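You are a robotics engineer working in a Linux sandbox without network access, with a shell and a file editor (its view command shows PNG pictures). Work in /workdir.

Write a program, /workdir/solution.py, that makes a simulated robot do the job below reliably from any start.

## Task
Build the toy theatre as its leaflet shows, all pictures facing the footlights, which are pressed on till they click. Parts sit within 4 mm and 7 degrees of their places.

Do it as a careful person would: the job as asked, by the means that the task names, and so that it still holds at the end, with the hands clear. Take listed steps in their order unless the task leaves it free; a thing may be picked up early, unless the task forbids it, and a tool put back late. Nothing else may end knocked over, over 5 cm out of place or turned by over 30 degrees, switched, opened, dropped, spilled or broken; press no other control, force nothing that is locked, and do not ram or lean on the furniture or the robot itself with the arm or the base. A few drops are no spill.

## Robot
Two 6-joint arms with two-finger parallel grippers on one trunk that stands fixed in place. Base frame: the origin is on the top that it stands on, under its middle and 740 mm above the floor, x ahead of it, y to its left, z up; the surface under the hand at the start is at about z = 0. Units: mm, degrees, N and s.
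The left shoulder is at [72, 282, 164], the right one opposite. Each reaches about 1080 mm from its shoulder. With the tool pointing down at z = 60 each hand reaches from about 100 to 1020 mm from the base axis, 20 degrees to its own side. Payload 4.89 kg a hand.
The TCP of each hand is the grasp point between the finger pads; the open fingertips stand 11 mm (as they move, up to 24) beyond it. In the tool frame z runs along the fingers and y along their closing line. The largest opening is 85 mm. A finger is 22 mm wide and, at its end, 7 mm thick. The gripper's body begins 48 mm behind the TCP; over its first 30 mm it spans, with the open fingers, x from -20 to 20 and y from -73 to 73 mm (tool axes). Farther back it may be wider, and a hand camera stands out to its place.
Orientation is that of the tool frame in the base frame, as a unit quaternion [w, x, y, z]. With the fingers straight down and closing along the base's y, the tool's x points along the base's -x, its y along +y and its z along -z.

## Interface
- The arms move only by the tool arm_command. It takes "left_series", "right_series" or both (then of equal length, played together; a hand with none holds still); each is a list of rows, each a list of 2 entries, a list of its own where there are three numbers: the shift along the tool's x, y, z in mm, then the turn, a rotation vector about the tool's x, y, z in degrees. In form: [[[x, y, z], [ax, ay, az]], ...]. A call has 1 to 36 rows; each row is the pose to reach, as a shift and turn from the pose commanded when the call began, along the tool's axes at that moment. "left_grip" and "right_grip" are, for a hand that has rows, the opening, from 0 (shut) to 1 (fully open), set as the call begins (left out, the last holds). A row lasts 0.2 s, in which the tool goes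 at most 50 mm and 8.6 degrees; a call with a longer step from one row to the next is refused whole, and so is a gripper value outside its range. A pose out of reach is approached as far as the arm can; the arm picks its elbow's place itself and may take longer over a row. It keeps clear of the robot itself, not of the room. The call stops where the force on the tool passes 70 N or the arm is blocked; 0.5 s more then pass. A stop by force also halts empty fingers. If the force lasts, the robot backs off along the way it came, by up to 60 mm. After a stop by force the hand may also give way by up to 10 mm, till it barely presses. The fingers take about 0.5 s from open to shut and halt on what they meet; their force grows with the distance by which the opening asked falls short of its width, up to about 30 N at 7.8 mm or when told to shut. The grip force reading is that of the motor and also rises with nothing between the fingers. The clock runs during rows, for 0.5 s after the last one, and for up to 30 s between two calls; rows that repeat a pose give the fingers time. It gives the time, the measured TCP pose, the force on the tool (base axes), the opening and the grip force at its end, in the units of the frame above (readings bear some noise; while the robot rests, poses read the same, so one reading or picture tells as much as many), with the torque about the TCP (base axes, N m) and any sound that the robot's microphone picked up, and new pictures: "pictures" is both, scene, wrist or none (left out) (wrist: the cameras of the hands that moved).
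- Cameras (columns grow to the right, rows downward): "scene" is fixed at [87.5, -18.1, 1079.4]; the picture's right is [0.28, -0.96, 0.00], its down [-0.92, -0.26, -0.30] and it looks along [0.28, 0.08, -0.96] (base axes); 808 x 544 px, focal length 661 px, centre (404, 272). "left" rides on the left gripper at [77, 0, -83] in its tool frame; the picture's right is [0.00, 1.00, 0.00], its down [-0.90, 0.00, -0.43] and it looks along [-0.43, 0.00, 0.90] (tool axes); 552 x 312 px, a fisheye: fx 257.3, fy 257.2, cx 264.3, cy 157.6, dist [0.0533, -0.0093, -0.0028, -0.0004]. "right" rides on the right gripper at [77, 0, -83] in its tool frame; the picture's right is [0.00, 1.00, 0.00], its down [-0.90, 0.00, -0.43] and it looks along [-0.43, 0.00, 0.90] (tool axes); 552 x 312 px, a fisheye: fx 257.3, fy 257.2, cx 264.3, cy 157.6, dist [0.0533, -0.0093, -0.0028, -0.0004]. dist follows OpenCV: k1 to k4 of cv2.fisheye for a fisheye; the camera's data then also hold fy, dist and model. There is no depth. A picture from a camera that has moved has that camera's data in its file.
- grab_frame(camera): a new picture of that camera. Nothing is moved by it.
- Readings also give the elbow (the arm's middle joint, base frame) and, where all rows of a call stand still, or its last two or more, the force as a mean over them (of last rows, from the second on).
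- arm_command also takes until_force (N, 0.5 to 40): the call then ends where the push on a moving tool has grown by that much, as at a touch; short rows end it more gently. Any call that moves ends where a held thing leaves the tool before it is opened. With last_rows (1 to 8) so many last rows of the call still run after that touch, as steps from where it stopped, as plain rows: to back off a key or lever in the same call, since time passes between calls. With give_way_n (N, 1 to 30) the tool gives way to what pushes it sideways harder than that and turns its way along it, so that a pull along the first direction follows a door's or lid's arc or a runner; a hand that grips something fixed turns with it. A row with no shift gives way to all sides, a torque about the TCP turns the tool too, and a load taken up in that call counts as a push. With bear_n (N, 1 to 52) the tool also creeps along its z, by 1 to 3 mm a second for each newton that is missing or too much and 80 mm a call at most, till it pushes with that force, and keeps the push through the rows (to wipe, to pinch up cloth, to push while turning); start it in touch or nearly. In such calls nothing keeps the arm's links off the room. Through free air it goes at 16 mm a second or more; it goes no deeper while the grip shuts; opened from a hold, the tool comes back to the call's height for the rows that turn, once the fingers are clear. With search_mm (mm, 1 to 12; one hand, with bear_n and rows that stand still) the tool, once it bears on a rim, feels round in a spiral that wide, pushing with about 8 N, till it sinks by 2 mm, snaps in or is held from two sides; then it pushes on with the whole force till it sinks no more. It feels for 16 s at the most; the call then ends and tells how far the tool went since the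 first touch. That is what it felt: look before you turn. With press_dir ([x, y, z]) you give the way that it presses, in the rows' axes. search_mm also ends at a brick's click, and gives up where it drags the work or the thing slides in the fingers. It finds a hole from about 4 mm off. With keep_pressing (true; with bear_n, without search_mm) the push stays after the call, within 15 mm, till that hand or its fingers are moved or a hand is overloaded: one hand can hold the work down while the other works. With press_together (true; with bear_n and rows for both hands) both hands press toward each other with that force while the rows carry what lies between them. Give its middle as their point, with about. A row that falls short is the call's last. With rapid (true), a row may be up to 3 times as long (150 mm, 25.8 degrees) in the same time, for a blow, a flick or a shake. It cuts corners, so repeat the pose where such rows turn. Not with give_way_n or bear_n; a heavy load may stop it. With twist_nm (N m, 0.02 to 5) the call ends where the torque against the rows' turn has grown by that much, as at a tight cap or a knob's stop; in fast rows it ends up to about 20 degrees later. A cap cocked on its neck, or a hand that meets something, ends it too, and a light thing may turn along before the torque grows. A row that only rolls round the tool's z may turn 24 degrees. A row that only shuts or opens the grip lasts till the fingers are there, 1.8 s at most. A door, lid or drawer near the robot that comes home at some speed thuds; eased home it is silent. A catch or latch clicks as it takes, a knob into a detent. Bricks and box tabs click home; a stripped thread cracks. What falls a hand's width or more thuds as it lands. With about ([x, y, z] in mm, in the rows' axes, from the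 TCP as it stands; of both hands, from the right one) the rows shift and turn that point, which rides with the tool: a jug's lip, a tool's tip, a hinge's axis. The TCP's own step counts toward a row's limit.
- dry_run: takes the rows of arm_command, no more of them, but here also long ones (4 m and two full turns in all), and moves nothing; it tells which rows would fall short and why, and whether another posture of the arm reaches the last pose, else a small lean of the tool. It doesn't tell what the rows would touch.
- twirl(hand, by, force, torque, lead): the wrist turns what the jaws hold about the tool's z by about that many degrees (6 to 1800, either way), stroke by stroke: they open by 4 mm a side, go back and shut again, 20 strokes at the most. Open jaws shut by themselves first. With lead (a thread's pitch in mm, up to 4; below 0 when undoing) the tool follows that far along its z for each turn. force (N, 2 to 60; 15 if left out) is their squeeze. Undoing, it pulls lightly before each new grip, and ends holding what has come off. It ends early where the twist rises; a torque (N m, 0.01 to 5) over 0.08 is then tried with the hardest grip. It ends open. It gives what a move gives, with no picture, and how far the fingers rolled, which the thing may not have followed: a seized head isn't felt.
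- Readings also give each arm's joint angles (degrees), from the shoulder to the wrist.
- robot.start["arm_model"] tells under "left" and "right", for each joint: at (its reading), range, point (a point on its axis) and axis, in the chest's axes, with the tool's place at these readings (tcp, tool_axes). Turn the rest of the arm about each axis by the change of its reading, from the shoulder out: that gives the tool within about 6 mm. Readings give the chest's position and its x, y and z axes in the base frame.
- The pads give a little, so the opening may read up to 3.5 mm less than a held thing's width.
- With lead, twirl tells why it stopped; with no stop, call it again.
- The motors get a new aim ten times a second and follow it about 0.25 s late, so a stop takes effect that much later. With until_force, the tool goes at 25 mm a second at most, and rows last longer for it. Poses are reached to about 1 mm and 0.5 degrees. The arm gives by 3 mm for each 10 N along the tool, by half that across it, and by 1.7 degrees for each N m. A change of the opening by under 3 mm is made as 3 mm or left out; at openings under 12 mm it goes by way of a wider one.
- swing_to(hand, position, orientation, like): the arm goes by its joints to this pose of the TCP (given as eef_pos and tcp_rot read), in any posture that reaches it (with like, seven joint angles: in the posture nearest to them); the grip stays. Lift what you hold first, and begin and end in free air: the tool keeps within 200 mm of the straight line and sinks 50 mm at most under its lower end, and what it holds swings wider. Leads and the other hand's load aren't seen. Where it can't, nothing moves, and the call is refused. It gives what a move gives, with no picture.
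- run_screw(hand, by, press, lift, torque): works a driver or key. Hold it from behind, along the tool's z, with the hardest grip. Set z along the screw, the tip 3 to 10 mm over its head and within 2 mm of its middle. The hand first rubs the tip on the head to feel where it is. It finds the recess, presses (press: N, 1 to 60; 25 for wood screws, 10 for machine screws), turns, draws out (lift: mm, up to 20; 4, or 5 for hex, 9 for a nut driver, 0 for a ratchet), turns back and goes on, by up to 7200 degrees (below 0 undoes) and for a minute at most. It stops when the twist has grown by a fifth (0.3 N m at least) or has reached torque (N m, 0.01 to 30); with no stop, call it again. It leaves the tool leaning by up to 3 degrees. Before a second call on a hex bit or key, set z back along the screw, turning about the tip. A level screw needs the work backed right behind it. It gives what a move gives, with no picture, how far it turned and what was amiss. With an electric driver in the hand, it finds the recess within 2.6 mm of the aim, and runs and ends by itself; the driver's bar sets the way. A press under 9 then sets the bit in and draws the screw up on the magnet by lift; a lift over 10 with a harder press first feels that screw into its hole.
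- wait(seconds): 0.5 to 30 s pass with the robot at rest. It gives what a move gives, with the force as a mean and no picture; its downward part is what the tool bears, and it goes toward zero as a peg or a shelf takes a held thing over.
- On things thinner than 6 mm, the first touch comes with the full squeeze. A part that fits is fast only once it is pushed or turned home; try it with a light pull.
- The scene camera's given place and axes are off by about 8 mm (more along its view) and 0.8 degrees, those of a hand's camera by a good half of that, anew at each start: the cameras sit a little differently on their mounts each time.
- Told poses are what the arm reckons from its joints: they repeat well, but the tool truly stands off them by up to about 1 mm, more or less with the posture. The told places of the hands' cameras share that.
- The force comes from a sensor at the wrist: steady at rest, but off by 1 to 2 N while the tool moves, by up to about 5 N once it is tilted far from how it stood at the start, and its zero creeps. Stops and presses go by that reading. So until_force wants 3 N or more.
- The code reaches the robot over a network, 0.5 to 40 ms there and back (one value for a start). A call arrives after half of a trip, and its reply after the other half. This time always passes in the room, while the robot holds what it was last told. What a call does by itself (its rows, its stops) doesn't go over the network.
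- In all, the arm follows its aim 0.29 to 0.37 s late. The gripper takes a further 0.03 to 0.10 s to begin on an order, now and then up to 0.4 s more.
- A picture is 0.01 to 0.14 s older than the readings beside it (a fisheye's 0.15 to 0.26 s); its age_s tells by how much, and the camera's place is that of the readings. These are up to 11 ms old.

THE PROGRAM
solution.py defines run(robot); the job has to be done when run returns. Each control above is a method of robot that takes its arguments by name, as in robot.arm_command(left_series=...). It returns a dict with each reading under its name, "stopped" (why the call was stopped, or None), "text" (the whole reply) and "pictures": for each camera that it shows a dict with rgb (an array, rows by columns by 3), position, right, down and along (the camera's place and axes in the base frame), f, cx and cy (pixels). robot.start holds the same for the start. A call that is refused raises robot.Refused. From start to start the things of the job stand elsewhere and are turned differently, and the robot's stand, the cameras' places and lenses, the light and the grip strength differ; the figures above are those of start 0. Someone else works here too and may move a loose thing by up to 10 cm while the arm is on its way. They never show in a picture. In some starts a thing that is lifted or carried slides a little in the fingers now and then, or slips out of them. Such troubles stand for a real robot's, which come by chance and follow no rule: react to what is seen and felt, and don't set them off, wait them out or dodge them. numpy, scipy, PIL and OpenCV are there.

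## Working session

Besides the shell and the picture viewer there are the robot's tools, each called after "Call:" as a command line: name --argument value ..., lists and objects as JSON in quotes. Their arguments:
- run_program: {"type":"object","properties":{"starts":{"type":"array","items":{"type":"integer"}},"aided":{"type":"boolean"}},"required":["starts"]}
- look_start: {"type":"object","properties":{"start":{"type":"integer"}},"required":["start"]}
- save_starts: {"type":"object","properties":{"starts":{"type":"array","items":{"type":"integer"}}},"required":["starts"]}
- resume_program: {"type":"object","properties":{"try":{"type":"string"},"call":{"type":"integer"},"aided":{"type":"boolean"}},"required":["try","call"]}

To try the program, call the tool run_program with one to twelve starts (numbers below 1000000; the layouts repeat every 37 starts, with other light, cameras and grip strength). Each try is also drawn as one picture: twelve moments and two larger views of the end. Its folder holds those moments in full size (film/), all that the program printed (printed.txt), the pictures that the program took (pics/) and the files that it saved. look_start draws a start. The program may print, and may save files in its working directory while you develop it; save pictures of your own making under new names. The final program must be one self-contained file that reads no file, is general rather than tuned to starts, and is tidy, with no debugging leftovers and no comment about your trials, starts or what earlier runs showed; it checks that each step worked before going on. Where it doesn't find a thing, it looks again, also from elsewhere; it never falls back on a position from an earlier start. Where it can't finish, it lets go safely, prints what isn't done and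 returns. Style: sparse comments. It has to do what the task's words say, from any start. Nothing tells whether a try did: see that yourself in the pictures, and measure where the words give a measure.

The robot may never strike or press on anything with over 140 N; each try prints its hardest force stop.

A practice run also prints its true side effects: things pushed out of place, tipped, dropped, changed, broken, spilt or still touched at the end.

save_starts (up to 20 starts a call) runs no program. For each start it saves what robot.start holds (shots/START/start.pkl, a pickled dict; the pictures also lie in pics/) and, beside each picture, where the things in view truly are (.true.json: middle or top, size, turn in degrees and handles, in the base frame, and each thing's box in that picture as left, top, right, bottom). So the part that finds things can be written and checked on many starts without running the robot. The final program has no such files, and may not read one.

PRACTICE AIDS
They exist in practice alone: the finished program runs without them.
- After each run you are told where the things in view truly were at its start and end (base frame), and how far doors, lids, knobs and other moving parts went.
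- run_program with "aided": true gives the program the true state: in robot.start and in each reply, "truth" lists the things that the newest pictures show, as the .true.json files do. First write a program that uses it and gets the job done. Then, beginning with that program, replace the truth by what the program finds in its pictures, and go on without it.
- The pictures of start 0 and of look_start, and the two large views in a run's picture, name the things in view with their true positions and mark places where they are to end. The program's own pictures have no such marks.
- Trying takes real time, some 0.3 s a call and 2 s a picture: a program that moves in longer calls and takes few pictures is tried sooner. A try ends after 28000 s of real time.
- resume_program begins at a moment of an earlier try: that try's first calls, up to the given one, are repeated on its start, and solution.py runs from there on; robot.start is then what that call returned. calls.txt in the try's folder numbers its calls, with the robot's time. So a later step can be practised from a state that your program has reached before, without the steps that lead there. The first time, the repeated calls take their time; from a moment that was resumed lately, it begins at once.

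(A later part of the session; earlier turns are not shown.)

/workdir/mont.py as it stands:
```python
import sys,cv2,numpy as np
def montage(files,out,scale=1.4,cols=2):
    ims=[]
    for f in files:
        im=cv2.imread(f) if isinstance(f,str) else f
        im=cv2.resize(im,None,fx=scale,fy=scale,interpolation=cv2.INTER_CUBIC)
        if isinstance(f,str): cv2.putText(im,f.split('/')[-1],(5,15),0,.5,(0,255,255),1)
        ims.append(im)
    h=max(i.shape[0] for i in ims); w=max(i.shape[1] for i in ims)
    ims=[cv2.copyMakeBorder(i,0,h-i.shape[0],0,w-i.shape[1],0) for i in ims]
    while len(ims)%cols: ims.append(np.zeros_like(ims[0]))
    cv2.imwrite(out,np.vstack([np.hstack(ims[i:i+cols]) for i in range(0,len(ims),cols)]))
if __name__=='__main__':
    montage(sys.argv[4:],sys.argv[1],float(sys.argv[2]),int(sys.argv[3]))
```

```bash
cd /workdir && cat src/g_find.py dev/load.py
```

```text
# ---------------------------------------------------------------- finding things on the desk

CELL = 2.0
PLAN = np.stack(np.meshgrid(np.arange(-30, 762, CELL), np.arange(-660, 720, CELL), indexing="ij"), -1)
SHADES = {"stage": lambda r, b, _: (r > 0.24) & (r < 0.55) & (b < -0.07) & (r + b > 0.03),
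          "board": lambda r, b, _: (r > 0.12) & (r < 0.33) & (b < -0.16) & (b > -0.48) & (r + b < 0.02),
          "desk": lambda r, b, _: (np.abs(r) < 0.04) & (np.abs(b) < 0.045),
          "paper": lambda r, b, light: (r > 0.035) & (r < 0.13) & (b > -0.11) & (light > np.median(light) + 0.1),
          "red": lambda r, b, _: (r > 0.62) & (b > -0.35)}


def balance(views):
    """Learn a camera's colour cast from the bare desk."""
    P = np.dstack([PLAN, 0 * PLAN[..., 0]])[60:290:4, 130:560:4].reshape(-1, 3)
    tints = np.vstack([np.column_stack(view.colours(P[seen(view, P)])[:2]) for view in views])
    middle = np.zeros(2)
    for width in (0.1, 0.06, 0.04):
        middle = np.median(tints[np.linalg.norm(tints - middle, axis=1) < width], 0)
    views[0].cast += middle


def plan_view(view, z, blockers=(), plan=PLAN):
    """The picture's colours laid over the plan at the height z, and where it shows that height."""
    P = np.dstack([plan, z + 0 * plan[..., 0]])
    few = P[1::3, 1::3]
    shown = seen(view, few.reshape(-1, 3), blockers).reshape(few.shape[:2]) & (np.linalg.norm(few - view.T[:3, 3], axis=2) < 700)
    return view.colours(P), np.kron(shown, np.ones((3, 3), np.float32))


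def shade_plan(views, shade, z, blockers=()):
    """From 1 where all pictures show that shade to -1 where none does; 0 where nothing is seen."""
    layers = [plan_view(view, z, blockers) for view in views]
    votes = sum(shown * (2.0 * SHADES[shade](*colours) - 1) for colours, shown in layers)
    return (votes / np.maximum(sum(shown for _, shown in layers), 1)).astype(np.float32)


def match(plan, inside, around, yaws, ahead=0.0):
    """Best pose of a patch of half sizes `inside` within a rim `around`, and how well it fits (1 at most)."""
    small = cv2.resize(plan, None, fx=0.5, fy=0.5, interpolation=cv2.INTER_AREA)
    n = math.ceil(math.hypot(*around) / (2 * CELL))
    offsets = 2 * CELL * np.stack(np.meshgrid(*[np.arange(-n, n + 1)] * 2, indexing="ij"), -1)
    best = (-1.0, None)
    for yaw in yaws:
        own = offsets @ turn(Z, yaw)[:2, :2]
        core = (np.abs(own) <= inside).all(2)
        rim = (np.abs(own + (ahead, 0)) <= around).all(2) & ~core
        score = cv2.filter2D(small, -1, (core / core.sum() - rim / rim.sum()).astype(np.float32) / 2, borderType=cv2.BORDER_CONSTANT)
        i, j = np.unravel_index(score.argmax(), score.shape)
        if score[i, j] > best[0]:
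            best = float(score[i, j]), flat(*PLAN[2 * i, 2 * j] + CELL / 2, yaw)
    return best[::-1]


def blank(plan, T, half):
    """The plan without a patch."""
    own = np.abs((PLAN - T[:2, 3]) @ T[:2, :2])
    return np.where((own < half).all(2), np.float32(-1), plan)


def knob_plan(views, solid, z, blockers=(), plan=PLAN):
    """How much each spot looks like a footlight or a finial, over the pictures that show it."""
    disc = cv2.getStructuringElement(cv2.MORPH_ELLIPSE, (7, 7)).astype(np.float32)
    total, count = 0.0, 0.0
    for view in views:
        colours, shown = plan_view(view, z, blockers, plan)
        r, b, light = (cv2.filter2D(c.astype(np.float32), -1, disc / disc.sum()) for c in colours)
        if solid is FOOTLIGHT:
            value, fits = light, (r > 0.01) & (r < 0.17) & (b > -0.22) & (b < 0.02)
        else:
            value, fits = -b, (r > 0.1) & (r < 0.45) & (b < -0.38)
        ring = np.array([ndimage.shift(value, 11 * turn(Z, 22.5 * k)[:2, 0], order=0, mode="nearest") for k in range(16)])
        around = np.maximum(np.sort(ring, 0)[-5], np.minimum(ring[:8], ring[8:]).max(0))
        bare = ndimage.uniform_filter(1.0 * sum(SHADES[k](*colours) for k in ("desk", "board", "stage")), 27)
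        total = total + shown * fits * np.tanh(np.maximum(value - around, 0) / 0.35) * np.clip(2 * bare, 0.3, 1)
        count = count + shown
    return ndimage.gaussian_filter(total / (count + 0.6), 1.2)


def peaks(plan, least, most=8):
    top = np.argwhere((plan == ndimage.maximum_filter(plan, 11)) & (plan > least))
    return sorted(map(tuple, top), key=lambda k: -plan[k])[:most]


def floor_at(P, supports):
    """Height of what lies under these points."""
    z = np.zeros(P.shape[:-1])
    for B, half in supports:
        z = np.where((np.abs((P[..., :2] - B[:2, 3]) @ B[:2, :2]) < half[:2]).all(-1), np.maximum(z, B[2, 3] + half[2]), z)
    return z


def stencil(view, solid):
    """The view with a picture that is white where it shows the part's colour."""
    r, b, _ = view.colours()

    def above(value, level, width):
        return np.clip(0.5 + (value - level) / width, 0, 1)

    if solid is FOOTLIGHT:
        white = np.maximum(above(r - b, 0.085, 0.1), above(view.rgb[..., 1], 246, 8)) * above(b - r, -0.33, 0.14) * above(r, 0, 0.04)
    else:
        white = above(-b, 0.5, 0.25) * above(r, 0.05, 0.1) * above(-r, -0.5, 0.1)
    out = copy.copy(view)
    out.rgb = np.dstack([100 + 60 * white] * 3).astype(np.float32)
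    return out


def silhouette(view, solid, T, corner, size):
    mask = np.zeros((size, size), np.uint8)
    for _, uv in solid.hulls(view, T):
        cv2.fillConvexPoly(mask, np.round((uv - corner) * 16).astype(np.int32), 255, cv2.LINE_AA, 4)
    return cv2.GaussianBlur(mask.astype(np.float32) / 255, (0, 0), 0.7) ** 3


def hole_seen(views, T):
    """Above 0 if a footlight's dark hole shows where this pose has it, below 0 if it shows elsewhere or is missing."""
    votes = []
    for view in views:
        C = view.T
        light = cv2.GaussianBlur(np.log(view.rgb[..., 1] + 3), (0, 0), 0.8)
        size = int(9 * view.f[0] / norm(T[:3, 3] - C[:3, 3])) | 1
        pits = cv2.morphologyEx(light, cv2.MORPH_BLACKHAT, cv2.getStructuringElement(cv2.MORPH_ELLIPSE, (size, size)))
        facing = unit(T[:3, 3] - C[:3, 3]) @ T[:3, 2]
        spot = rings([(1.2, 0 if facing > 0 else FOOTLIGHT.height - 1)], 6)
        dark = min(view.sample(view.project(apply(T, spot)), pits).max() / 0.3, 1)
        if abs(facing) > 0.35:
            votes.append(dark - 0.5 if facing > 0 else min(0, 0.5 - dark))
    return sum(votes) / len(views)


def fit_knob(views, solid, near, supports, blockers, span=30):
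    """Pose of a footlight or finial near a point, how well its outline fits, and its lead over a different pose."""
    stencils = [stencil(view, solid) for view in views]
    steps = np.arange(-span, span + 1.0)
    grid = np.stack(np.meshgrid(near[0] + steps, near[1] + steps), -1).reshape(-1, 2)
    floors = np.unique(np.vstack([np.column_stack([grid, floor_at(grid + d, supports)])
                                  for d in itertools.product((-3, 3), repeat=2)]), axis=0)
    half = shift(0, 0, solid.height / 2)
    tilts = {0: 1, 88: 16} if solid is FINIAL else {0: 1, 90: 16, 139: 10, 180: 1}
    guesses = []
    for tilt, count in tilts.items():
        for k in range(count):
            R = turn(Z, 360 * k / count) @ turn(Y, tilt) @ inv(half)
            middles = floors - apply(R, solid.points)[:, 2].min() * Z
            cover = -0.1 * (np.linalg.norm(middles[:, :2] - near[:2], axis=1) / span) ** 2
            for view in stencils:
                scale = view.f[0] / norm(near - view.T[:3, 3])
                n = int(22 * scale)
                mask = silhouette(view, solid, shift(near) @ R, view.project(near) - n, 2 * n + 1)
                score = cv2.filter2D((view.rgb[..., 0] - 130) / 30, -1, mask)
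                cover = cover + view.sample(view.project(middles), score) / (17 * solid.height * scale ** 2) / len(views)
            guesses.append((cover.max(), shift(middles[cover.argmax()]) @ R))
    found = []
    for cover, T in sorted(guesses, key=lambda g: -g[0])[:12]:
        for reaches in ((3, 2), (2,)):
            T, _ = refine(views, T, solid.rows, blockers, (2, 2, 0.25, 3, 3), reaches,
                          lambda x, y, z, a, b, T=T: inv(T) @ shift(x, y, z) @ T @ half @ twist([0, 0, 0, a, b, 0]) @ inv(half))
        fit = agreement(views, solid, T, blockers)
        found.append((fit + 0.5 * cover + (0.3 * hole_seen(views, T) if solid is FOOTLIGHT else 0), fit, T))
    score, fit, T = max(found, key=lambda f: f[0])
    return T, fit, score - max([f[0] for f in found if angle(f[2][:3, 2], T[:3, 2]) > 35], default=0)


def agreement(views, solid, T, blockers):
    """From 0 to 1: how well the pictures bear out the part's outline."""
    scores = [np.zeros(1)]
    for view in views:
        rows = solid.rows(view, T)
        rows = rows[seen(view, apply(T, rows[:, :3]), blockers)] if len(rows) else rows
        if len(rows):
            uv, _, strength = trace(view, view.T, T, rows, 2)
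            miss = np.linalg.norm(uv - view.project(apply(T, rows[:, :3])), axis=1)
            scores.append(np.minimum(strength / 0.15, 1) * np.exp(-0.5 * (miss / 0.8) ** 2))
    return float(np.concatenate(scores).mean())
import glob,pickle,sys
sys.path.insert(0,'/workdir')
for _f in sorted(glob.glob('/workdir/src/[a-y]_*.py')):
    exec(compile(open(_f).read(),_f,'exec'),globals())
from mont import montage
class Fake:
    def __init__(s,n): s.start=pickle.load(open(f'/workdir/shots/{n}/start.pkl','rb'))
def jpath(h,G):
    q0,q1=h.ik(h.T),h.ik(G)
    n=2
    while True:
        P=[h.fk(q0+(q1-q0)*i/n) for i in range(n+1)]
        d=[untwist(inv(a)@b) for a,b in zip(P,P[1:])]
        if max(norm(x[:3]) for x in d)<45 and max(norm(x[3:]) for x in d)<8: return P[1:]
        n+=1
CAM=pose(np.column_stack([[0,1,0],[-.9026,0,-.4305],[-.4305,0,.9026]]),(77,0,-83))
def eye_pose(target,az,el,d):
    R=down((0,0,0),az,-(90-el-25.5)); C=R@CAM
    return shift(np.array(target)-C[:3,2]*d-C[:3,3])@R
class Spy:
    """Logs calls to calls.log and keeps replies with pictures."""
    def __init__(s,robot):
        s._r=robot; s.start={'arm_model':Fake(1).start['arm_model'],**robot.start}; s.Refused=robot.Refused; s.n=0; s.f=open('calls.log','w'); s.keep=[]
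    def __getattr__(s,name):
        fn=getattr(s._r,name)
        def call(**k):
            try: r=fn(**k)
            except s.Refused as e:
                s.f.write(f'REFUSED {name} {e}\n'); s.f.flush(); raise
            if name!='dry_run':
                s.n+=1
                o={a:(f"{len(b)}r {np.round(b[-1],1).ravel().tolist()}" if a.endswith('series') else b) for a,b in k.items()}
                hs=[h for h in('left','right') if h+'_series' in k] or ['left']
                t=' '.join(f"{r.get(h+'_eef_pos')} w{r.get(h+'_width')} F{r.get(h+'_wrist_force')} M{r.get(h+'_moment')}" for h in hs)
                known=('left_','right_','chest','time','left joints','right joints')
                extra=' ; '.join(l for l in r['text'].split('\n') if not l.startswith(known))
                s.f.write(f"{s.n} t{r.get('time')} {name[:4]} {o} -> {t} {extra}\n"); s.f.flush()
                if r.get('pictures'): s.keep.append((s.n,r))
            elif 'fall short' in r['text']: s.f.write('DRY '+r['text'][:300].replace('\n',' ')+'\n'); s.f.flush()
            return r
        return call
def draw(view,items,scale=2):
    im=cv2.resize(np.ascontiguousarray(view.rgb[...,::-1]).astype(np.uint8),None,fx=scale,fy=scale,interpolation=cv2.INTER_CUBIC)
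    for uv,col in items:
        for p in np.asarray(uv).reshape(-1,2):
            if np.all(np.abs(p)<5000): cv2.circle(im,tuple(int(a) for a in ((p+.5)*scale-.5)*8),6,col,-1,cv2.LINE_AA,3)
    return im
def leaflet_boxes(T):
    return [box((0,-210,-3),(297,210,0),T@turn(Y,-55)), box((60,-210,0),(180,210,80),T), box((175,-900,0),(400,900,1200),T), box((-900,-900,0),(400,-620,1200),T)]
def truth_room(room,truth):
    t={x['name']:x for x in truth}
    P=lambda x: flat(*x['centre'][:2],x['yaw']+90)
    room.things['stage']=moved(P(t['theatre stage']),STAGE_BOXES)
    A=P(t['waves panel'])@shift(105,60,0); B=P(t['whale figure'])@shift(-25,-80,0)
    for n,T in (('panels',A),('figures',B)): room.things[n]=moved(T,RACK_BOXES[n])
    for p in FLATS.values(): room.things[p.name]=moved((A if p.rack=='panels' else B)@shift(*p.stored,9),p.boxes)
    for i,p in enumerate(PILLARS_STORED): room.things[f'pillar{i}']=moved(B@shift(*p,9),PILLAR.boxes)
    room.things['leaflet']=leaflet_boxes(flat(A[0,3]+159,A[1,3]-330,0))
    h=t['theatre header']; room.things['header']=moved(P(h)@shift(0,0,h['centre'][2]-21),HEADER.boxes)
    return A,B
import json
def shot_truth(n):
    out={}
    for cam in ('scene','left','right'):
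        t=json.load(open(f'/workdir/shots/{n}/pics/000_{cam}.true.json'))
        t=t if isinstance(t,list) else [v for v in t.values() if isinstance(v,list)][0]
        for x in t: out[(x['name'],tuple(x['centre']))]=x
    return list(out.values())
def setq(h,q):
    T=h.fk(q); x,y,z,w=Rotation.from_matrix(T[:3,:3]).as_quat(); L=h.rig.last
    L[h.name+'_joint angles']=np.insert(q,2,0); L[h.name+'_eef_pos']=T[:3,3]; L[h.name+'_tcp_rot']=[w,x,y,z]; h.aim=T
def sheet(ims,cols=2,out='/workdir/tmp/a.png'):
    h=max(i.shape[0] for i in ims); w=max(i.shape[1] for i in ims); rows=-(-len(ims)//cols)
    S=np.zeros((h*rows,w*cols,3),np.uint8)
    for k,i in enumerate(ims): S[k//cols*h:k//cols*h+i.shape[0],k%cols*w:k%cols*w+i.shape[1]]=i
    cv2.imwrite(out,S)
def replay(run):
    """rig + views (with .tag,.hand) of a data-collection run"""
    D=pickle.load(open(f'/workdir/runs/{run}/data.pkl','rb')); rig=Rig(Fake(1)); V=[]
    for d in D['data']:
        h=getattr(rig,d['hand']); o=rig.other(h); setq(rig.left,d['ql']); setq(rig.right,d['qr'])
        rig.last[h.name+'_width']=d['w']; rig.last[o.name+'_width']=d['wo']; rig.last['pictures']={h.name:d['pic']}
        v=h.view(); v.tag=d['tag']; v.hand=h.name; V.append(v)
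    return rig,V,D
RUNS=[f'012_start{s}' for s in (0,2,7,9,13,15,17,18,26,33)]
```

```bash
cd /workdir && cat dev/x1.py dev/x2.py solution.py; cat dev/f1.py dev/f2.py dev/f3.py dev/f4.py dev/f5.py
```

```text
exec(open('/workdir/dev/load.py').read())
import time
def run(robot):
    robot=Spy(robot)
    rig=Rig(robot); L,R=rig.left,rig.right; out=open('out.txt','w'); room=Room(rig)
    def P(*a):
        print(*a,file=out,flush=True); robot.f.write('# '+' '.join(map(str,a))+'\n')
    def go(h,G,**k):
        if not room.go(h,G,**k): raise Blocked(f'no way {G[:3,3]}')
    rack=dict(zip(('panels','figures'),truth_room(room,robot.start['truth'])))
    st=[t for t in robot.start['truth'] if t['name']=='theatre stage'][0]; S=flat(*st['centre'][:2],st['yaw']+90)
    park={L:down((420,380,300)),R:down((400,-280,300))}
    for h,sg in((R,-1),(L,1)):
        views=[]
        go(rig.other(h),park[rig.other(h)])
        for az,el,d in ((60*sg,60,180),(0,70,220),(-90*sg,64,170),(-160*sg,70,190)):
            if room.go(h,looking_at(apply(S,(0,0,20)),az,el,d),look=True): views.append(h.view())
        h.mount[:],S,sh=calibrate(views,S,room.boxes(['stage']))
        P(h.name,len(views),h.mount.round(2),S[:2,3].round(2),round(yaw_of(S),2),sh)
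    cur=L
    for name in ('waves','whale','boat','houses','lighthouse','hills','clock tower','fir tree','sky'):
        part=FLATS[name]; h=L if part.rack=='panels' else R; sg=1 if h is L else -1
        if h is not cur: go(cur,park[cur]); cur=h
        G=down((0,part.grasp[0],part.grasp[1]+24),-90*sg)
        T=rack[part.rack]@shift(*part.stored,BOARD)
        go(h,shift(0,0,part.height-part.grasp[1]+25)@T@G,grip=16,look=True)
        rack[part.rack],sh=refine([h.view()],rack[part.rack],BOARD_ROWS,room.boxes([part.rack]))
        T=rack[part.rack]@shift(*part.stored,BOARD)
        P(name,'rack',rack[part.rack][:2,3].round(2),round(yaw_of(rack[part.rack]),2),round(sh,2))
        h.line(T@G,step=20,rest=1); h.grip(0); held=inv(h.T)@T; held[1,3]=0
        held=inv(G); held[0,3]=(inv(h.T)@T)[0,3]; held[2,3]=(inv(h.T)@T)[2,3]
        del room.things[name]; h.line(shift(0,0,32)@h.aim,step=10); h.load=moved(held,part.boxes)
        place=lambda z,dx=0,dy=0: S@shift(part.slot[0]+dx,part.slot[1]+dy,DECK+z)@inv(held)
        go(h,place(18),look=True)
        S,sh=refine([h.view()],S,STAGE_ROWS,room.boxes(['stage'])+moved(h.T,h.load),reaches=(4,2.5,2))
        P('  stage',S[:2,3].round(2),round(yaw_of(S),2),round(sh,2))
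        err=lambda: untwist(inv(S@shift(*part.slot,DECK))@h.T@held).round(2)
        h.line(place(16,2.5)); h.unloaded=h.force
        h.line(place(-3,2.5),step=3,until_force=3); P('  touch',err(),h.force-h.unloaded)
        z=err()[2]; 
        h.line(place(z+2.5,2.5)); h.line(place(z+2.5),rest=1); P('  over',err())
        s=h.line(place(z-6),step=2,until_force=3); P('  try',err(),h.force-h.unloaded,bool(s))
        if s:
            h.play([h.aim]*2,bear_n=8,search_mm=3); P('  search',err(),h.force-h.unloaded)
        s=h.line(shift(0,0,-16)@h.aim,step=3,until_force=6); P('  seat',err(),err()[2]-z,h.force-h.unloaded)
        if err()[2]-z>-11: P('FAILED'); break
        h.grip(12); h.load=[]; h.line(shift(0,0,part.height-part.grasp[1]+20)@h.aim,step=20)
        room.things[name]=moved(S@shift(*part.slot,DECK-TAB),part.boxes)
exec(open('/workdir/dev/load.py').read())
import time
def run(robot):
    robot=Spy(robot)
    rig=Rig(robot); L,R=rig.left,rig.right; out=open('out.txt','w'); room=Room(rig); data=[]
    def P(*a):
        print(*a,file=out,flush=True); robot.f.write('# '+' '.join(map(str,a))+'\n')
    def go(h,G,**k):
        if not room.go(h,G,**k): raise Blocked(f'no way {G[:3,3]}')
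    def keep(h,tag):
        v=h.view(); data.append(dict(tag=tag,hand=h.name,pic=rig.last['pictures'][h.name],T=h.T,w=h.width,To=rig.other(h).T,wo=rig.other(h).width)); pickle.dump(data,open('data.pkl','wb')); return v
    truth=shot_truth(1)
    rack=dict(zip(('panels','figures'),truth_room(room,truth)))
    R.mount[:]=[4.83,3.73,-3.48,0.38,-0.38,0.06]; L.mount[:]=[5.18,-0.58,-3.54,-0.07,-0.35,0.3]
    S=flat(318.5,41.5,3.4); rack['figures']=flat(368.4,-276.2,3.05); H=flat(255,-136,103,9)
    room.things['stage']=moved(S,STAGE_BOXES)
    for p in FLATS.values(): room.things[p.name]=moved(S@shift(*p.slot,7),p.boxes)
    park={L:down((420,380,300)),R:down((400,-280,300))}
    def stage(h):
        nonlocal S
        S,sh=refine([keep(h,'stage')],S,STAGE_ROWS,room.boxes(['stage'])+moved(h.T,h.load),reaches=(4,2.5,2))
        P('  stage',S[:2,3].round(2),round(yaw_of(S),2),round(sh,2))
    def small(h,solid,T,azs):
        views=[]
        for az in azs:
            if len(views)<2 and room.go(h,looking_at(T[:3,3]+8*Z,az,58,150),look=True,grip=40): views.append(keep(h,solid.name))
        T,sh=refine(views,T,solid.rows,room.boxes(),(3,3),move=lambda x,y:shift(x,y,0))
        P(solid.name,len(views),T[:3,3].round(2),sh); return T
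    def fit_on(h,held,target,depth,force):
        place=lambda z: target()@shift(0,0,z)@inv(held)
        err=lambda: untwist(inv(target())@h.T@held).round(2)
        h.reach(place(depth+6)); h.unloaded=h.force; P('  over',err())
        s=h.line(place(-3),step=2,until_force=4); P('  try',err(),h.force-h.unloaded,bool(s))
        if err()[2]>depth-1.5:
            h.play([h.aim]*2,bear_n=8,search_mm=3); P('  search',err(),h.force-h.unloaded)
        s=h.line(shift(0,0,-depth-10)@h.aim,step=3,until_force=force); P('  seat',err(),h.force-h.unloaded)
    L.line(shift(0,0,40)@L.aim)
    # footlights
    for T,stud,azs in ((shift(441,510,0),STUDS[0],(-90,0,-45,180)),(shift(124,162,0),STUDS[1],(180,-90,-135,135,90))):
        h=L; T=small(h,FOOTLIGHT,T,azs)
        ok=False
        for yaw in (0,180,-45,45,-135,135,-90,90):
            G=down(T[:3,3]+(0,0,26),yaw)
            if room.fits(h,G,room.gauge(h,28),1,8) and room.go(h,shift(0,0,30)@G,grip=28): ok=True; break
        if not ok: P('no grasp'); continue
        h.reach(G); h.grip(0); held=inv(h.T)@T; held[1,3]=0; P('  width',h.width,yaw)
        held[:3,:3]=DOWN[:3,:3]; h.line(shift(0,0,25)@h.aim); h.load=moved(held,FOOTLIGHT.boxes)
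        target=lambda: S@shift(*stud,DECK)@turn(Z,-90)
        go(h,target()@shift(0,0,30)@inv(held),look=True); stage(h)
        fit_on(h,held,target,8,30)
        h.grip(24); h.load=[]; h.line(shift(0,0,40)@h.aim,look=True); keep(h,'after')
    go(L,park[L])
    for i in (0,1):
        h=R; G=down((0,0,80+24),90); T=rack['figures']@shift(*PILLARS_STORED[i],BOARD)
        go(h,shift(0,0,75)@T@G,grip=34,look=True)
        rack['figures'],sh=refine([keep(h,'rack')],rack['figures'],BOARD_ROWS,room.boxes(['figures']))
        P('pillar rack',rack['figures'][:2,3].round(2),round(yaw_of(rack['figures']),2),round(sh,2))
        T=rack['figures']@shift(*PILLARS_STORED[i],BOARD)
        h.reach(T@G); h.grip(0); held=inv(G); held[[0,2],3]=(inv(h.T)@T)[[0,2],3]; P('  width',h.width)
        del room.things[f'pillar{i}']; h.line(shift(0,0,32)@h.aim,step=10); h.load=moved(held,PILLAR.boxes)
        target=lambda: S@shift(*SOCKETS[i],7)
        go(h,target()@shift(0,0,32)@inv(held),look=True); stage(h)
        fit_on(h,held,target,13,10)
        h.grip(30); h.load=[]; h.line(shift(0,0,75)@h.aim,look=True); keep(h,'after')
        room.things[f'pillar{i}']=moved(target(),PILLAR.boxes)
    h=R; views=[]
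    for az in (yaw_of(H),yaw_of(H)-90):
        if room.go(h,looking_at(H[:3,3]+15*Z,az,60,190),look=True,grip=16): views.append(keep(h,'header'))
    H,sh=refine(views,H,HEADER.rows,room.boxes(['header']),(3,3,2,2,3,2),move=lambda *x:twist(x)); P('header',len(views),untwist(H).round(2),sh)
    G=down((0,0,12+24),-90)
    go(h,shift(0,0,50)@H@G); h.reach(H@G); h.grip(0); held=inv(G); held[[0,2],3]=(inv(h.T)@H)[[0,2],3]; P('  width',h.width)
    del room.things['header']; h.line(shift(0,0,32)@h.aim,step=10); h.load=moved(held,HEADER.boxes)
    target=lambda: S@shift(-78,0,7+PILLAR_TOP)
    go(h,target()@shift(0,0,40)@inv(held),look=True); stage(h)
    fit_on(h,held,target,22,10)
    h.grip(16); h.load=[]; h.line(shift(0,0,50)@h.aim,look=True); keep(h,'after')
    room.things['header']=moved(target(),HEADER.boxes)
    go(R,park[R])
    for T,sock,azs in ((shift(196,348,0),SOCKETS[0],(180,-90,90,0)),(shift(263,462,9),SOCKETS[1],(180,90,-90,0))):
        h=L; T=small(h,FINIAL,T,azs)
        ok=False
        for yaw in (0,180,-45,45,-135,135,-90,90):
            G=down(T[:3,3]+(0,0,27),yaw)
            if room.fits(h,G,room.gauge(h,28),1,8) and room.go(h,shift(0,0,40)@G,grip=28): ok=True; break
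        if not ok: P('no grasp'); continue
        h.reach(G); h.grip(0); held=inv(h.T)@T; held[1,3]=0; P('  width',h.width,yaw)
        held[:3,:3]=DOWN[:3,:3]; h.line(shift(0,0,25)@h.aim); h.load=moved(held,FINIAL.boxes)
        target=lambda: S@shift(*sock,7+PILLAR_TOP+BEAM)@turn(Z,-90)
        go(h,target()@shift(0,0,35)@inv(held),look=True); stage(h)
        fit_on(h,held,target,12,10)
        h.grip(26); h.load=[]; h.line(shift(0,0,40)@h.aim,look=True); keep(h,'after')
    go(L,looking_at(apply(S,(-78,0,90)),0,45,260),look=True,grip=85); keep(L,'end')
exec(open('/workdir/dev/load.py').read())
import time
def run(robot):
    robot=Spy(robot)
    rig=Rig(robot); L,R=rig.left,rig.right; data=[]; out=open('out.txt','w'); room=Room(rig); small=[]
    def P(*a): print(*a,file=out,flush=True)
    def keep(h,tag):
        data.append(dict(tag=tag,hand=h.name,pic=rig.last['pictures'][h.name],T=h.T,w=h.width,To=rig.other(h).T,wo=rig.other(h).width,ql=L.q,qr=R.q,truth=rig.last.get('truth')))
        note(rig.last['truth'])
    def note(truth):
        for t in truth:
            if t['name'] in('finial','footlight') and all(norm(np.subtract(t['centre'],s['centre']))>14 for s in small): small.append(t)
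    def go(h,G,tag=None):
        ok=room.go(h,G,look=tag is not None)
        if not ok: P('no way',tag,G[:3,3].round())
        elif tag: keep(h,tag)
        return ok
    try:
        note(robot.start['truth'])
        truth_room(room,robot.start['truth'])
        for h,sg in((L,1),(R,-1)):
            p=h.T[:3,3]; h.line(down((min(p[0],480),p[1],330)))
        for p,yaw,lean in (((330,-170,300),0,25),((470,-270,330),0,12)):
            go(R,down(p,yaw,lean),'survey')
        for p,yaw,lean in (((470,430,330),0,15),((360,520,300),0,32),((370,330,290),0,40),((330,130,300),0,32),((470,130,330),0,20)):
            go(L,down(p,yaw,lean),'survey')
        st=[t for t in robot.start['truth'] if t['name']=='theatre stage'][0]; c=(*st['centre'][:2],20)
        for az,el,d in ((30,62,190),(-90,70,180),(-160,65,190)):
            go(L,looking_at(c,az,el,d),'stage')
        for k,s in enumerate(small):
            P(s); got=[]; g=room.gauge(L)
            for el,d in ((55,160),(65,190),(42,190),(45,240),(70,260)):
                for az in (0,-90,90,180,-45,45,-135,135):
                    if len(got)>=(2 if s['tilt']<5 else 3) or any(abs(wrap(az-a))<44 for a in got): continue
                    G=looking_at(s['centre'],az,el,d)
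                    if not room.fits(L,G,g): continue
                    if hidden((G@CAMERA)[:3,3],np.array([s['centre']])+[0,0,3],room.boxes())[0]: continue
                    if go(L,G,f'small{k}'): got.append(az); P('   ',az,el,d)
    finally:
        pickle.dump(dict(data=data,small=small,truth=robot.start['truth']),open('data.pkl','wb'))
exec(open('/workdir/dev/load.py').read())
import time
ims=[]
for r in RUNS:
    rig,V,D=replay(r); room=Room(rig); A,B=truth_room(room,D['truth']); t={x['name']:x for x in D['truth']}
    sv=[v for v in V if v.tag=='survey']; t0=time.time()
    for h in('left','right'): balance([v for v in sv if v.hand==h])
    f=lambda T,Q:untwist(inv(Q)@T)[[0,1,5]].round(0)
    P=lambda x: flat(*x['centre'][:2],x['yaw']+90)
    sp=shade_plan(sv,'stage',20); S,s1=match(sp,(98,112),(112,126),range(-30,31,3))
    bp=shade_plan(sv,'board',9); b1,s2=match(bp,(140,160),(156,176),range(-30,31,3)); b2,s3=match(blank(bp,b1,(140,160)),(140,160),(156,176),range(-30,31,3))
    b1,b2=sorted((b1,b2),key=lambda T:-T[1,3])
    pp=shade_plan(sv,'paper',0)
    rp=shade_plan(sv,'red',15,room.boxes(['header','stage','panels','figures','leaflet'])); H,s4=match(rp,(12,110),(28,126),range(0,180,4))
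    print(r[9:],f(S,P(t['theatre stage'])),f(b1,A),f(b2,B),f(H,P(t['theatre header'])),np.round([s1,s2,s3,s4],2),round(time.time()-t0,1))
    if r[9:] in('9','18','0'): ims+=[np.dstack([np.clip(p*127+128,0,255).astype(np.uint8)[::-1,::-1]]*3) for p in (pp,rp)]
sheet(ims,2)
exec(open('/workdir/dev/load.py').read())
import time,os
def prepared(r):
    rig,V,D=replay(r); room=Room(rig); A,B=truth_room(room,D['truth'])
    for h in('left','right'): balance([v for v in V if v.hand==h and v.tag=='survey'])
    st=[t for t in D['truth'] if 'stage' in t['name']][0]; S=flat(*st['centre'][:2],st['yaw']+90)
    rig.left.mount[:],S,sh=calibrate([v for v in V if v.hand=='left' and v.tag in('survey','stage')],S,room.boxes(['stage']))
    return rig,V,D,room,S,A,B
def floor_plan(room):
    z=np.zeros(PLAN.shape[:2])
    for B,half in room.things['stage'][:1]+room.things['panels']+room.things['figures']:
        z=np.where((np.abs((PLAN-B[:2,3])@B[:2,:2])<half[:2]).all(2),np.maximum(z,B[2,3]+half[2]),z)
    return z
def crop(v,c,pts,mm=24,px=150):
    u=v.project(c); R=mm*257/norm(c-v.T[:3,3]); k=px/2/R
    M=np.array([[k,0,px/2-k*u[0]],[0,k,px/2-k*u[1]]]); im=cv2.warpAffine(np.ascontiguousarray(v.rgb[...,::-1]).astype(np.uint8),M,(px,px),flags=cv2.INTER_CUBIC)
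    for p in v.project(pts)@M[:,:2].T+M[:,2] if len(pts) else []: cv2.circle(im,(int(p[0]*8),int(p[1]*8)),5,(255,0,0),-1,cv2.LINE_AA,3)
    return im
if __name__=='__main__':
  for r in RUNS:
    rig,V,D,room,S,A,B=prepared(r); sv=[v for v in V if v.tag=='survey']; z=floor_plan(room)
    print(r[9:],rig.left.mount.round(1))
    for solid in (FOOTLIGHT,FINIAL):
        t=time.time(); k=knob_plan(sv,solid,z+solid.height/2+1,room.boxes())
        k[distance(np.dstack([PLAN,z+8]).reshape(-1,3),room.things['leaflet']).reshape(z.shape)<14]=0
        tr=[s['centre'] for s in D['small'] if s['name']==solid.name]
        print('  ',solid.name,[f"({PLAN[p][0]:.0f},{PLAN[p][1]:.0f}){k[p]:.2f}"+('*' if any(norm(PLAN[p]-c[:2])<12 for c in tr) else '') for p in peaks(k,.06,5)],len(tr),round(time.time()-t,1))
__name__='x'; exec(open('/workdir/dev/f2.py').read())
ims=[]; keep=[]
for r in RUNS:
    rig,V,D,room,S,A,B=prepared(r)
    for k,s in enumerate(D['small']):
        vs=[v for v in V if v.tag==f'small{k}']; solid=FINIAL if s['name']=='finial' else FOOTLIGHT
        if not vs: continue
        t=time.time(); c=np.array(s['centre'],float); near=c+(5,-4,0); near[2]=s['foot_top_z'][0]+solid.height/2
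        T,sc,lead=fit_knob(vs,solid,near,room.things['stage'][:1]+room.things['panels']+room.things['figures'],room.boxes())
        if T is None: print(r[9:],s['name'],'none'); ims+=[crop(v,c,[]) for v in vs[:2]]; continue
        print(r[9:],s['name'][:2],len(vs),(apply(T,(0,0,solid.height/2))-c).round(1),'tilt',round(angle(T[:3,2],Z)),s['tilt'],round(sc,2),round(lead,2),round(time.time()-t,1))
        keep.append((vs,solid.name,T))
        ims+=[crop(v,c,np.vstack([apply(T,solid.rows(v,T)[::2,:3]),apply(T,rings([(3,0)],10))])) for v in vs[:2]]
sheet(ims,10); pickle.dump([([ (v.rgb,v.T,v.f,v.c,v.dist) for v in vs],n,T) for vs,n,T in keep],open('tmp/knobs.pkl','wb'))
__name__='x'; exec(open('/workdir/dev/f2.py').read())
ims=[]; ch=[]
def side(v,T,h,k=9):
    # picture on the plane through the axis, facing the camera; grid lines every 5 mm
    a=T[:3,2]; n=unit(np.cross(a,v.T[:3,3]-T[:3,3])); u,w=np.meshgrid(np.arange(-14,14,1/k),np.arange(-4,36,1/k))
    im=v.sample(v.project(T[:3,3]+u[...,None]*n+w[...,None]*a))[...,::-1].astype(np.uint8).copy()
    for i in range(4*k,im.shape[0],5*k): im[i,::3]=(255,0,0)
    for j in range(4*k,im.shape[1],5*k): im[::3,j]=(255,0,0)
    return im[::-1]
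for r in RUNS:
    rig,V,D,room,S,A,B=prepared(r)
    for k,s in enumerate(D['small']):
        vs=[v for v in V if v.tag==f'small{k}']; solid=FINIAL if s['name']=='finial' else FOOTLIGHT; c=np.array(s['centre'],float)
        if (r[9:],s['name']) in(('9','finial'),('7','footlight'),('33','footlight')) and s['tilt']>45:
            T,sc=fit_knob(vs,solid,c,room.boxes())
            v=min(vs,key=lambda v:abs(unit(v.T[:3,3]-c)@T[:3,2])); ims.append(side(v,T,solid.height))
        if solid is FOOTLIGHT:
            v=vs[0]; C=v.T; u,w=np.meshgrid(*[np.arange(-20,20,1/3)]*2); P=c+u[...,None]*C[:3,0]+w[...,None]*C[:3,1]
            rr,b,l=v.colours(P); ch.append(np.vstack([v.sample(v.project(P))[...,::-1].astype(np.uint8)]+[cv2.applyColorMap(np.clip(x*1000+60,0,255).astype(np.uint8),cv2.COLORMAP_TURBO) for x in(rr,-b)]))
top=np.hstack(ims); bot=np.hstack(ch); sheet([top,bot],1)
exec(open('/workdir/dev/load.py').read())
mount={'left':np.array([5.18,-0.58,-3.54,-0.07,-0.35,0.3]),'right':np.array([4.83,3.73,-3.48,0.38,-0.38,0.06])}
mk=lambda d:View(d['pic'],mount[d['hand']],np.zeros(2))
def plane(v,T,ys,zs,k=5,x=0):
    u,w=np.meshgrid(np.arange(*ys,1/k),np.arange(*zs,1/k)); im=v.sample(v.project(apply(T,np.dstack([x+0*u,u,w]))))[...,::-1]
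    im=np.clip(im*1.3,0,255).astype(np.uint8)
    for z in range(0,zs[1],10): im[(z-zs[0])*k,::4]=(255,255,0)
    for y in range(-120,121,20):
        if ys[0]<y<ys[1]: im[::4,(y-ys[0])*k]=(255,255,0)
    return im[::-1]
D=pickle.load(open('runs/010_start1/data.pkl','rb'))
H=flat(255.69,-136.08,103.09,9); v=[mk(d) for d in D if d['tag']=='header']; e=mk(D[-1]); S=flat(318.9,41.9,3.5)
print(apply(inv(H),v[0].T[:3,3]))
sheet([plane(v[0],H,(-125,125),(-8,52),x=-2),plane(v[0],H,(-125,125),(-8,52),x=-11),plane(e,S@shift(-78,0,100),(-125,125),(-8,72),x=-11),plane(e,S@shift(-78,0,100),(-125,125),(-8,72),x=-2)],1)
```

View /workdir/start0/pics/000_scene.png

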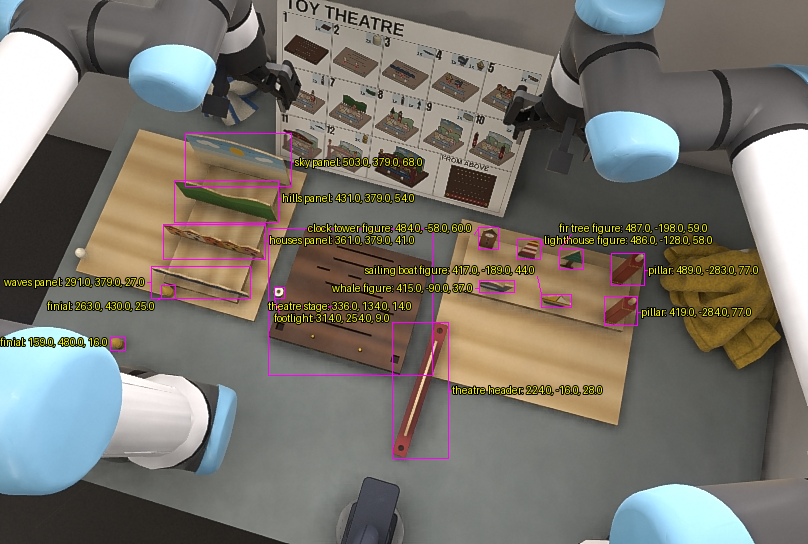

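```bash
cd /workdir && cat runs/009_start1/out.txt | cut -c1-110 | head -36; echo; cat runs/010_start1/out.txt | cut -c1-120; grep -n -i -E "search|snap" runs/010_start1/calls.log | cut -c1-420
```

```text
right 4 [ 4.83  3.73 -3.48  0.38 -0.38  0.06] [314.5   39.92] 3.19 0.9980246913580247
left 4 [ 5.18 -0.58 -3.54 -0.07 -0.35  0.3 ] [314.92  39.73] 3.4 0.9970760233918129
waves rack [397.07 339.72] 0.18 1.0
  stage [315.06  40.44] 3.69 0.99
  touch [ 2.62 -0.29  0.1   0.16 -0.01 -0.13] [0.2 0.4 0.8]
  over [ 0.4   0.39  2.4   0.08  0.08 -0.13]
  try [ 0.14  0.35 -1.    0.01  0.16 -0.2 ] [-0.4  0.   0.1] True
  search [ -0.35   1.26 -13.     0.25   0.07  -0.45] [-1.19  0.76  5.2 ]
  seat [ -0.35   1.16 -13.     0.25   0.07  -0.45] -13.1 [ 0.2 -0.7  1.1]
whale rack [ 365.2  -276.91] 3.15 0.83
  stage [314.77  39.9 ] 3.18 0.99
  touch [ 2.52 -0.48  0.   -0.16  0.    0.14] [-0.7 -0.8  0.9]
  over [-0.46 -0.01  2.8  -0.16  0.    0.14]
  try [-0.47 -0.31 -1.9  -0.16  0.    0.14] [ 0.1 -0.8  0.4] True
  search [  2.76   0.5  -12.9    0.65  -0.02  -0.91] [-0.56 -0.83  7.18]
  seat [  2.79   0.36 -12.89   0.73   0.06  -0.59] -12.89 [-2.1  1.9  1.4]
boat rack [ 365.29 -278.26] 2.69 0.95
  stage [318.02  42.09] 3.41 1.0
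  touch [ 1.57 -0.21 -0.51  0.08 -0.08  0.15] [0.8 1.2 0.4]
  over [-0.47 -0.79  1.59  0.08 -0.08  0.15]
  try [-0.26 -0.61 -0.51  0.08 -0.08  0.15] [0.9 1.2 1.1] True
  search [ -0.52  -2.34 -13.31  -0.39   0.58   0.15] [ 0.24 -0.4   6.35]
  seat [ -0.51  -2.24 -13.31  -0.39   0.58   0.15] -12.8 [0.  0.7 2. ]
houses rack [397.55 339.36] 0.25 0.86
  stage [318.54  41.83] 3.62 0.98
  touch [ 3.42 -0.36  0.   -0.25 -0.07 -0.05] [ 0.9 -0.9  1.1]
  over [ 0.22 -0.64  2.9   0.16 -0.01 -0.05]
  try [-0.27 -0.51 -1.6   0.16 -0.01 -0.13] [ 0.  -0.6  0.9] True
  search [ -0.42   0.13 -13.1    0.09   0.24  -0.05] [-1.48  0.19  5.14]
  seat [ -0.42   0.13 -13.1    0.09   0.24  -0.05] -13.1 [ 0.5 -0.8  0.9]
lighthouse rack [ 367.83 -276.01] 3.07 1.0
  stage [318.12  42.15] 3.42 0.9
  touch [ 2.67  0.65  0.   -0.   -0.16  0.07] [-0.3  0.1  0.4]
  over [ 0.34  0.09  2.7  -0.   -0.16  0.07]
  try [ 0.02  0.1  -1.6  -0.   -0.    0.07] [-0.6 -1.2  0.1] True
  search [ -0.41   0.02 -13.1    0.     0.16   0.07] [-1.09 -1.47  5.41]

footlight 2 [438.8  510.97   0.  ] 0.5760869565217391
no grasp
footlight 2 [124.44 162.06   0.  ] 0.875
  width 15.9 0
  stage [319.12  41.7 ] 3.69 1.0
  over [-0.12  0.47 13.6   0.09  0.24  0.12]
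  try [0.07 0.36 7.5  0.09 0.24 0.12] [0.7 0.1 1.4] True
  search [-0.18 -2.47  0.1   0.01  0.16  0.12] [-0.21  0.48  6.34]
  seat [ 0.29 -2.6  -1.5   0.   -0.    0.12] [0.3 0.2 1.2]
pillar rack [ 368.36 -275.33] 3.16 1.0
  width 18.1
  stage [319.76  41.76] 3.55 1.0
  over [-0.27  0.08 18.8   0.08 -0.08 -0.06]
  try [-0.47  0.19  0.1   0.08 -0.08 -0.06] [-1.2  0.1  1.6] True
  seat [-0.32  0.23  0.1   0.16 -0.17 -0.06] [-1.3  0.5  1.8]
pillar rack [ 369.27 -276.02] 3.33 0.96
  width 18.1
  stage [318.77  42.14] 3.67 0.97
  over [-0.08 -0.5  18.8  -0.25 -0.07 -0.18]
  try [-0.15 -0.1  -0.1  -0.24  0.09 -0.18] [-1.3 -0.7  1.8] True
  seat [-0.24  0.1  -0.1  -0.24  0.09 -0.18] [-0.7 -0.5  2.6]
header 2 [ 2.5569e+02 -1.3608e+02  6.5300e+00  1.3000e-01 -0.0000e+00  1.0309e+02] 0.8755868544600939
  width 4.1
  stage [318.9   41.98] 3.39 0.95
  over [ 1.300e-01  4.000e-02  2.813e+01 -8.000e-02  8.000e-02  2.000e-02]
  try [ 0.12 -0.06  0.93 -0.08  0.08  0.02] [0.5 0.2 1.5] True
  seat [0.29 0.28 0.93 0.   0.16 0.02] [0.4 0.5 1.7]
finial 0 [196. 348.   0.] 0.0
no grasp
finial 1 [263.61 461.9    9.  ] 0.9523809523809523
no grasp
23:13 t342.4 arm_ {'left_series': '2r [0.0, 0.0, 0.0, 0.0, 0.0, 0.0]', 'bear_n': 8, 'search_mm': 3} -> [241.4, -3.5, 46.2] w15.9 F[0.4, -1.1, 0.8] M[-0.01, 0.0, -0.01] the left tool went since the first touch: [-2.9, -0.1, -7.1] ; heard: snap ; stopped in row 2 (left hand): it sank and bears again, or is held from two sides; the commanded pose is now the measured one
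24:#   search [-0.18 -2.47  0.1   0.01  0.16  0.12] [-0.21  0.48  6.34]
```

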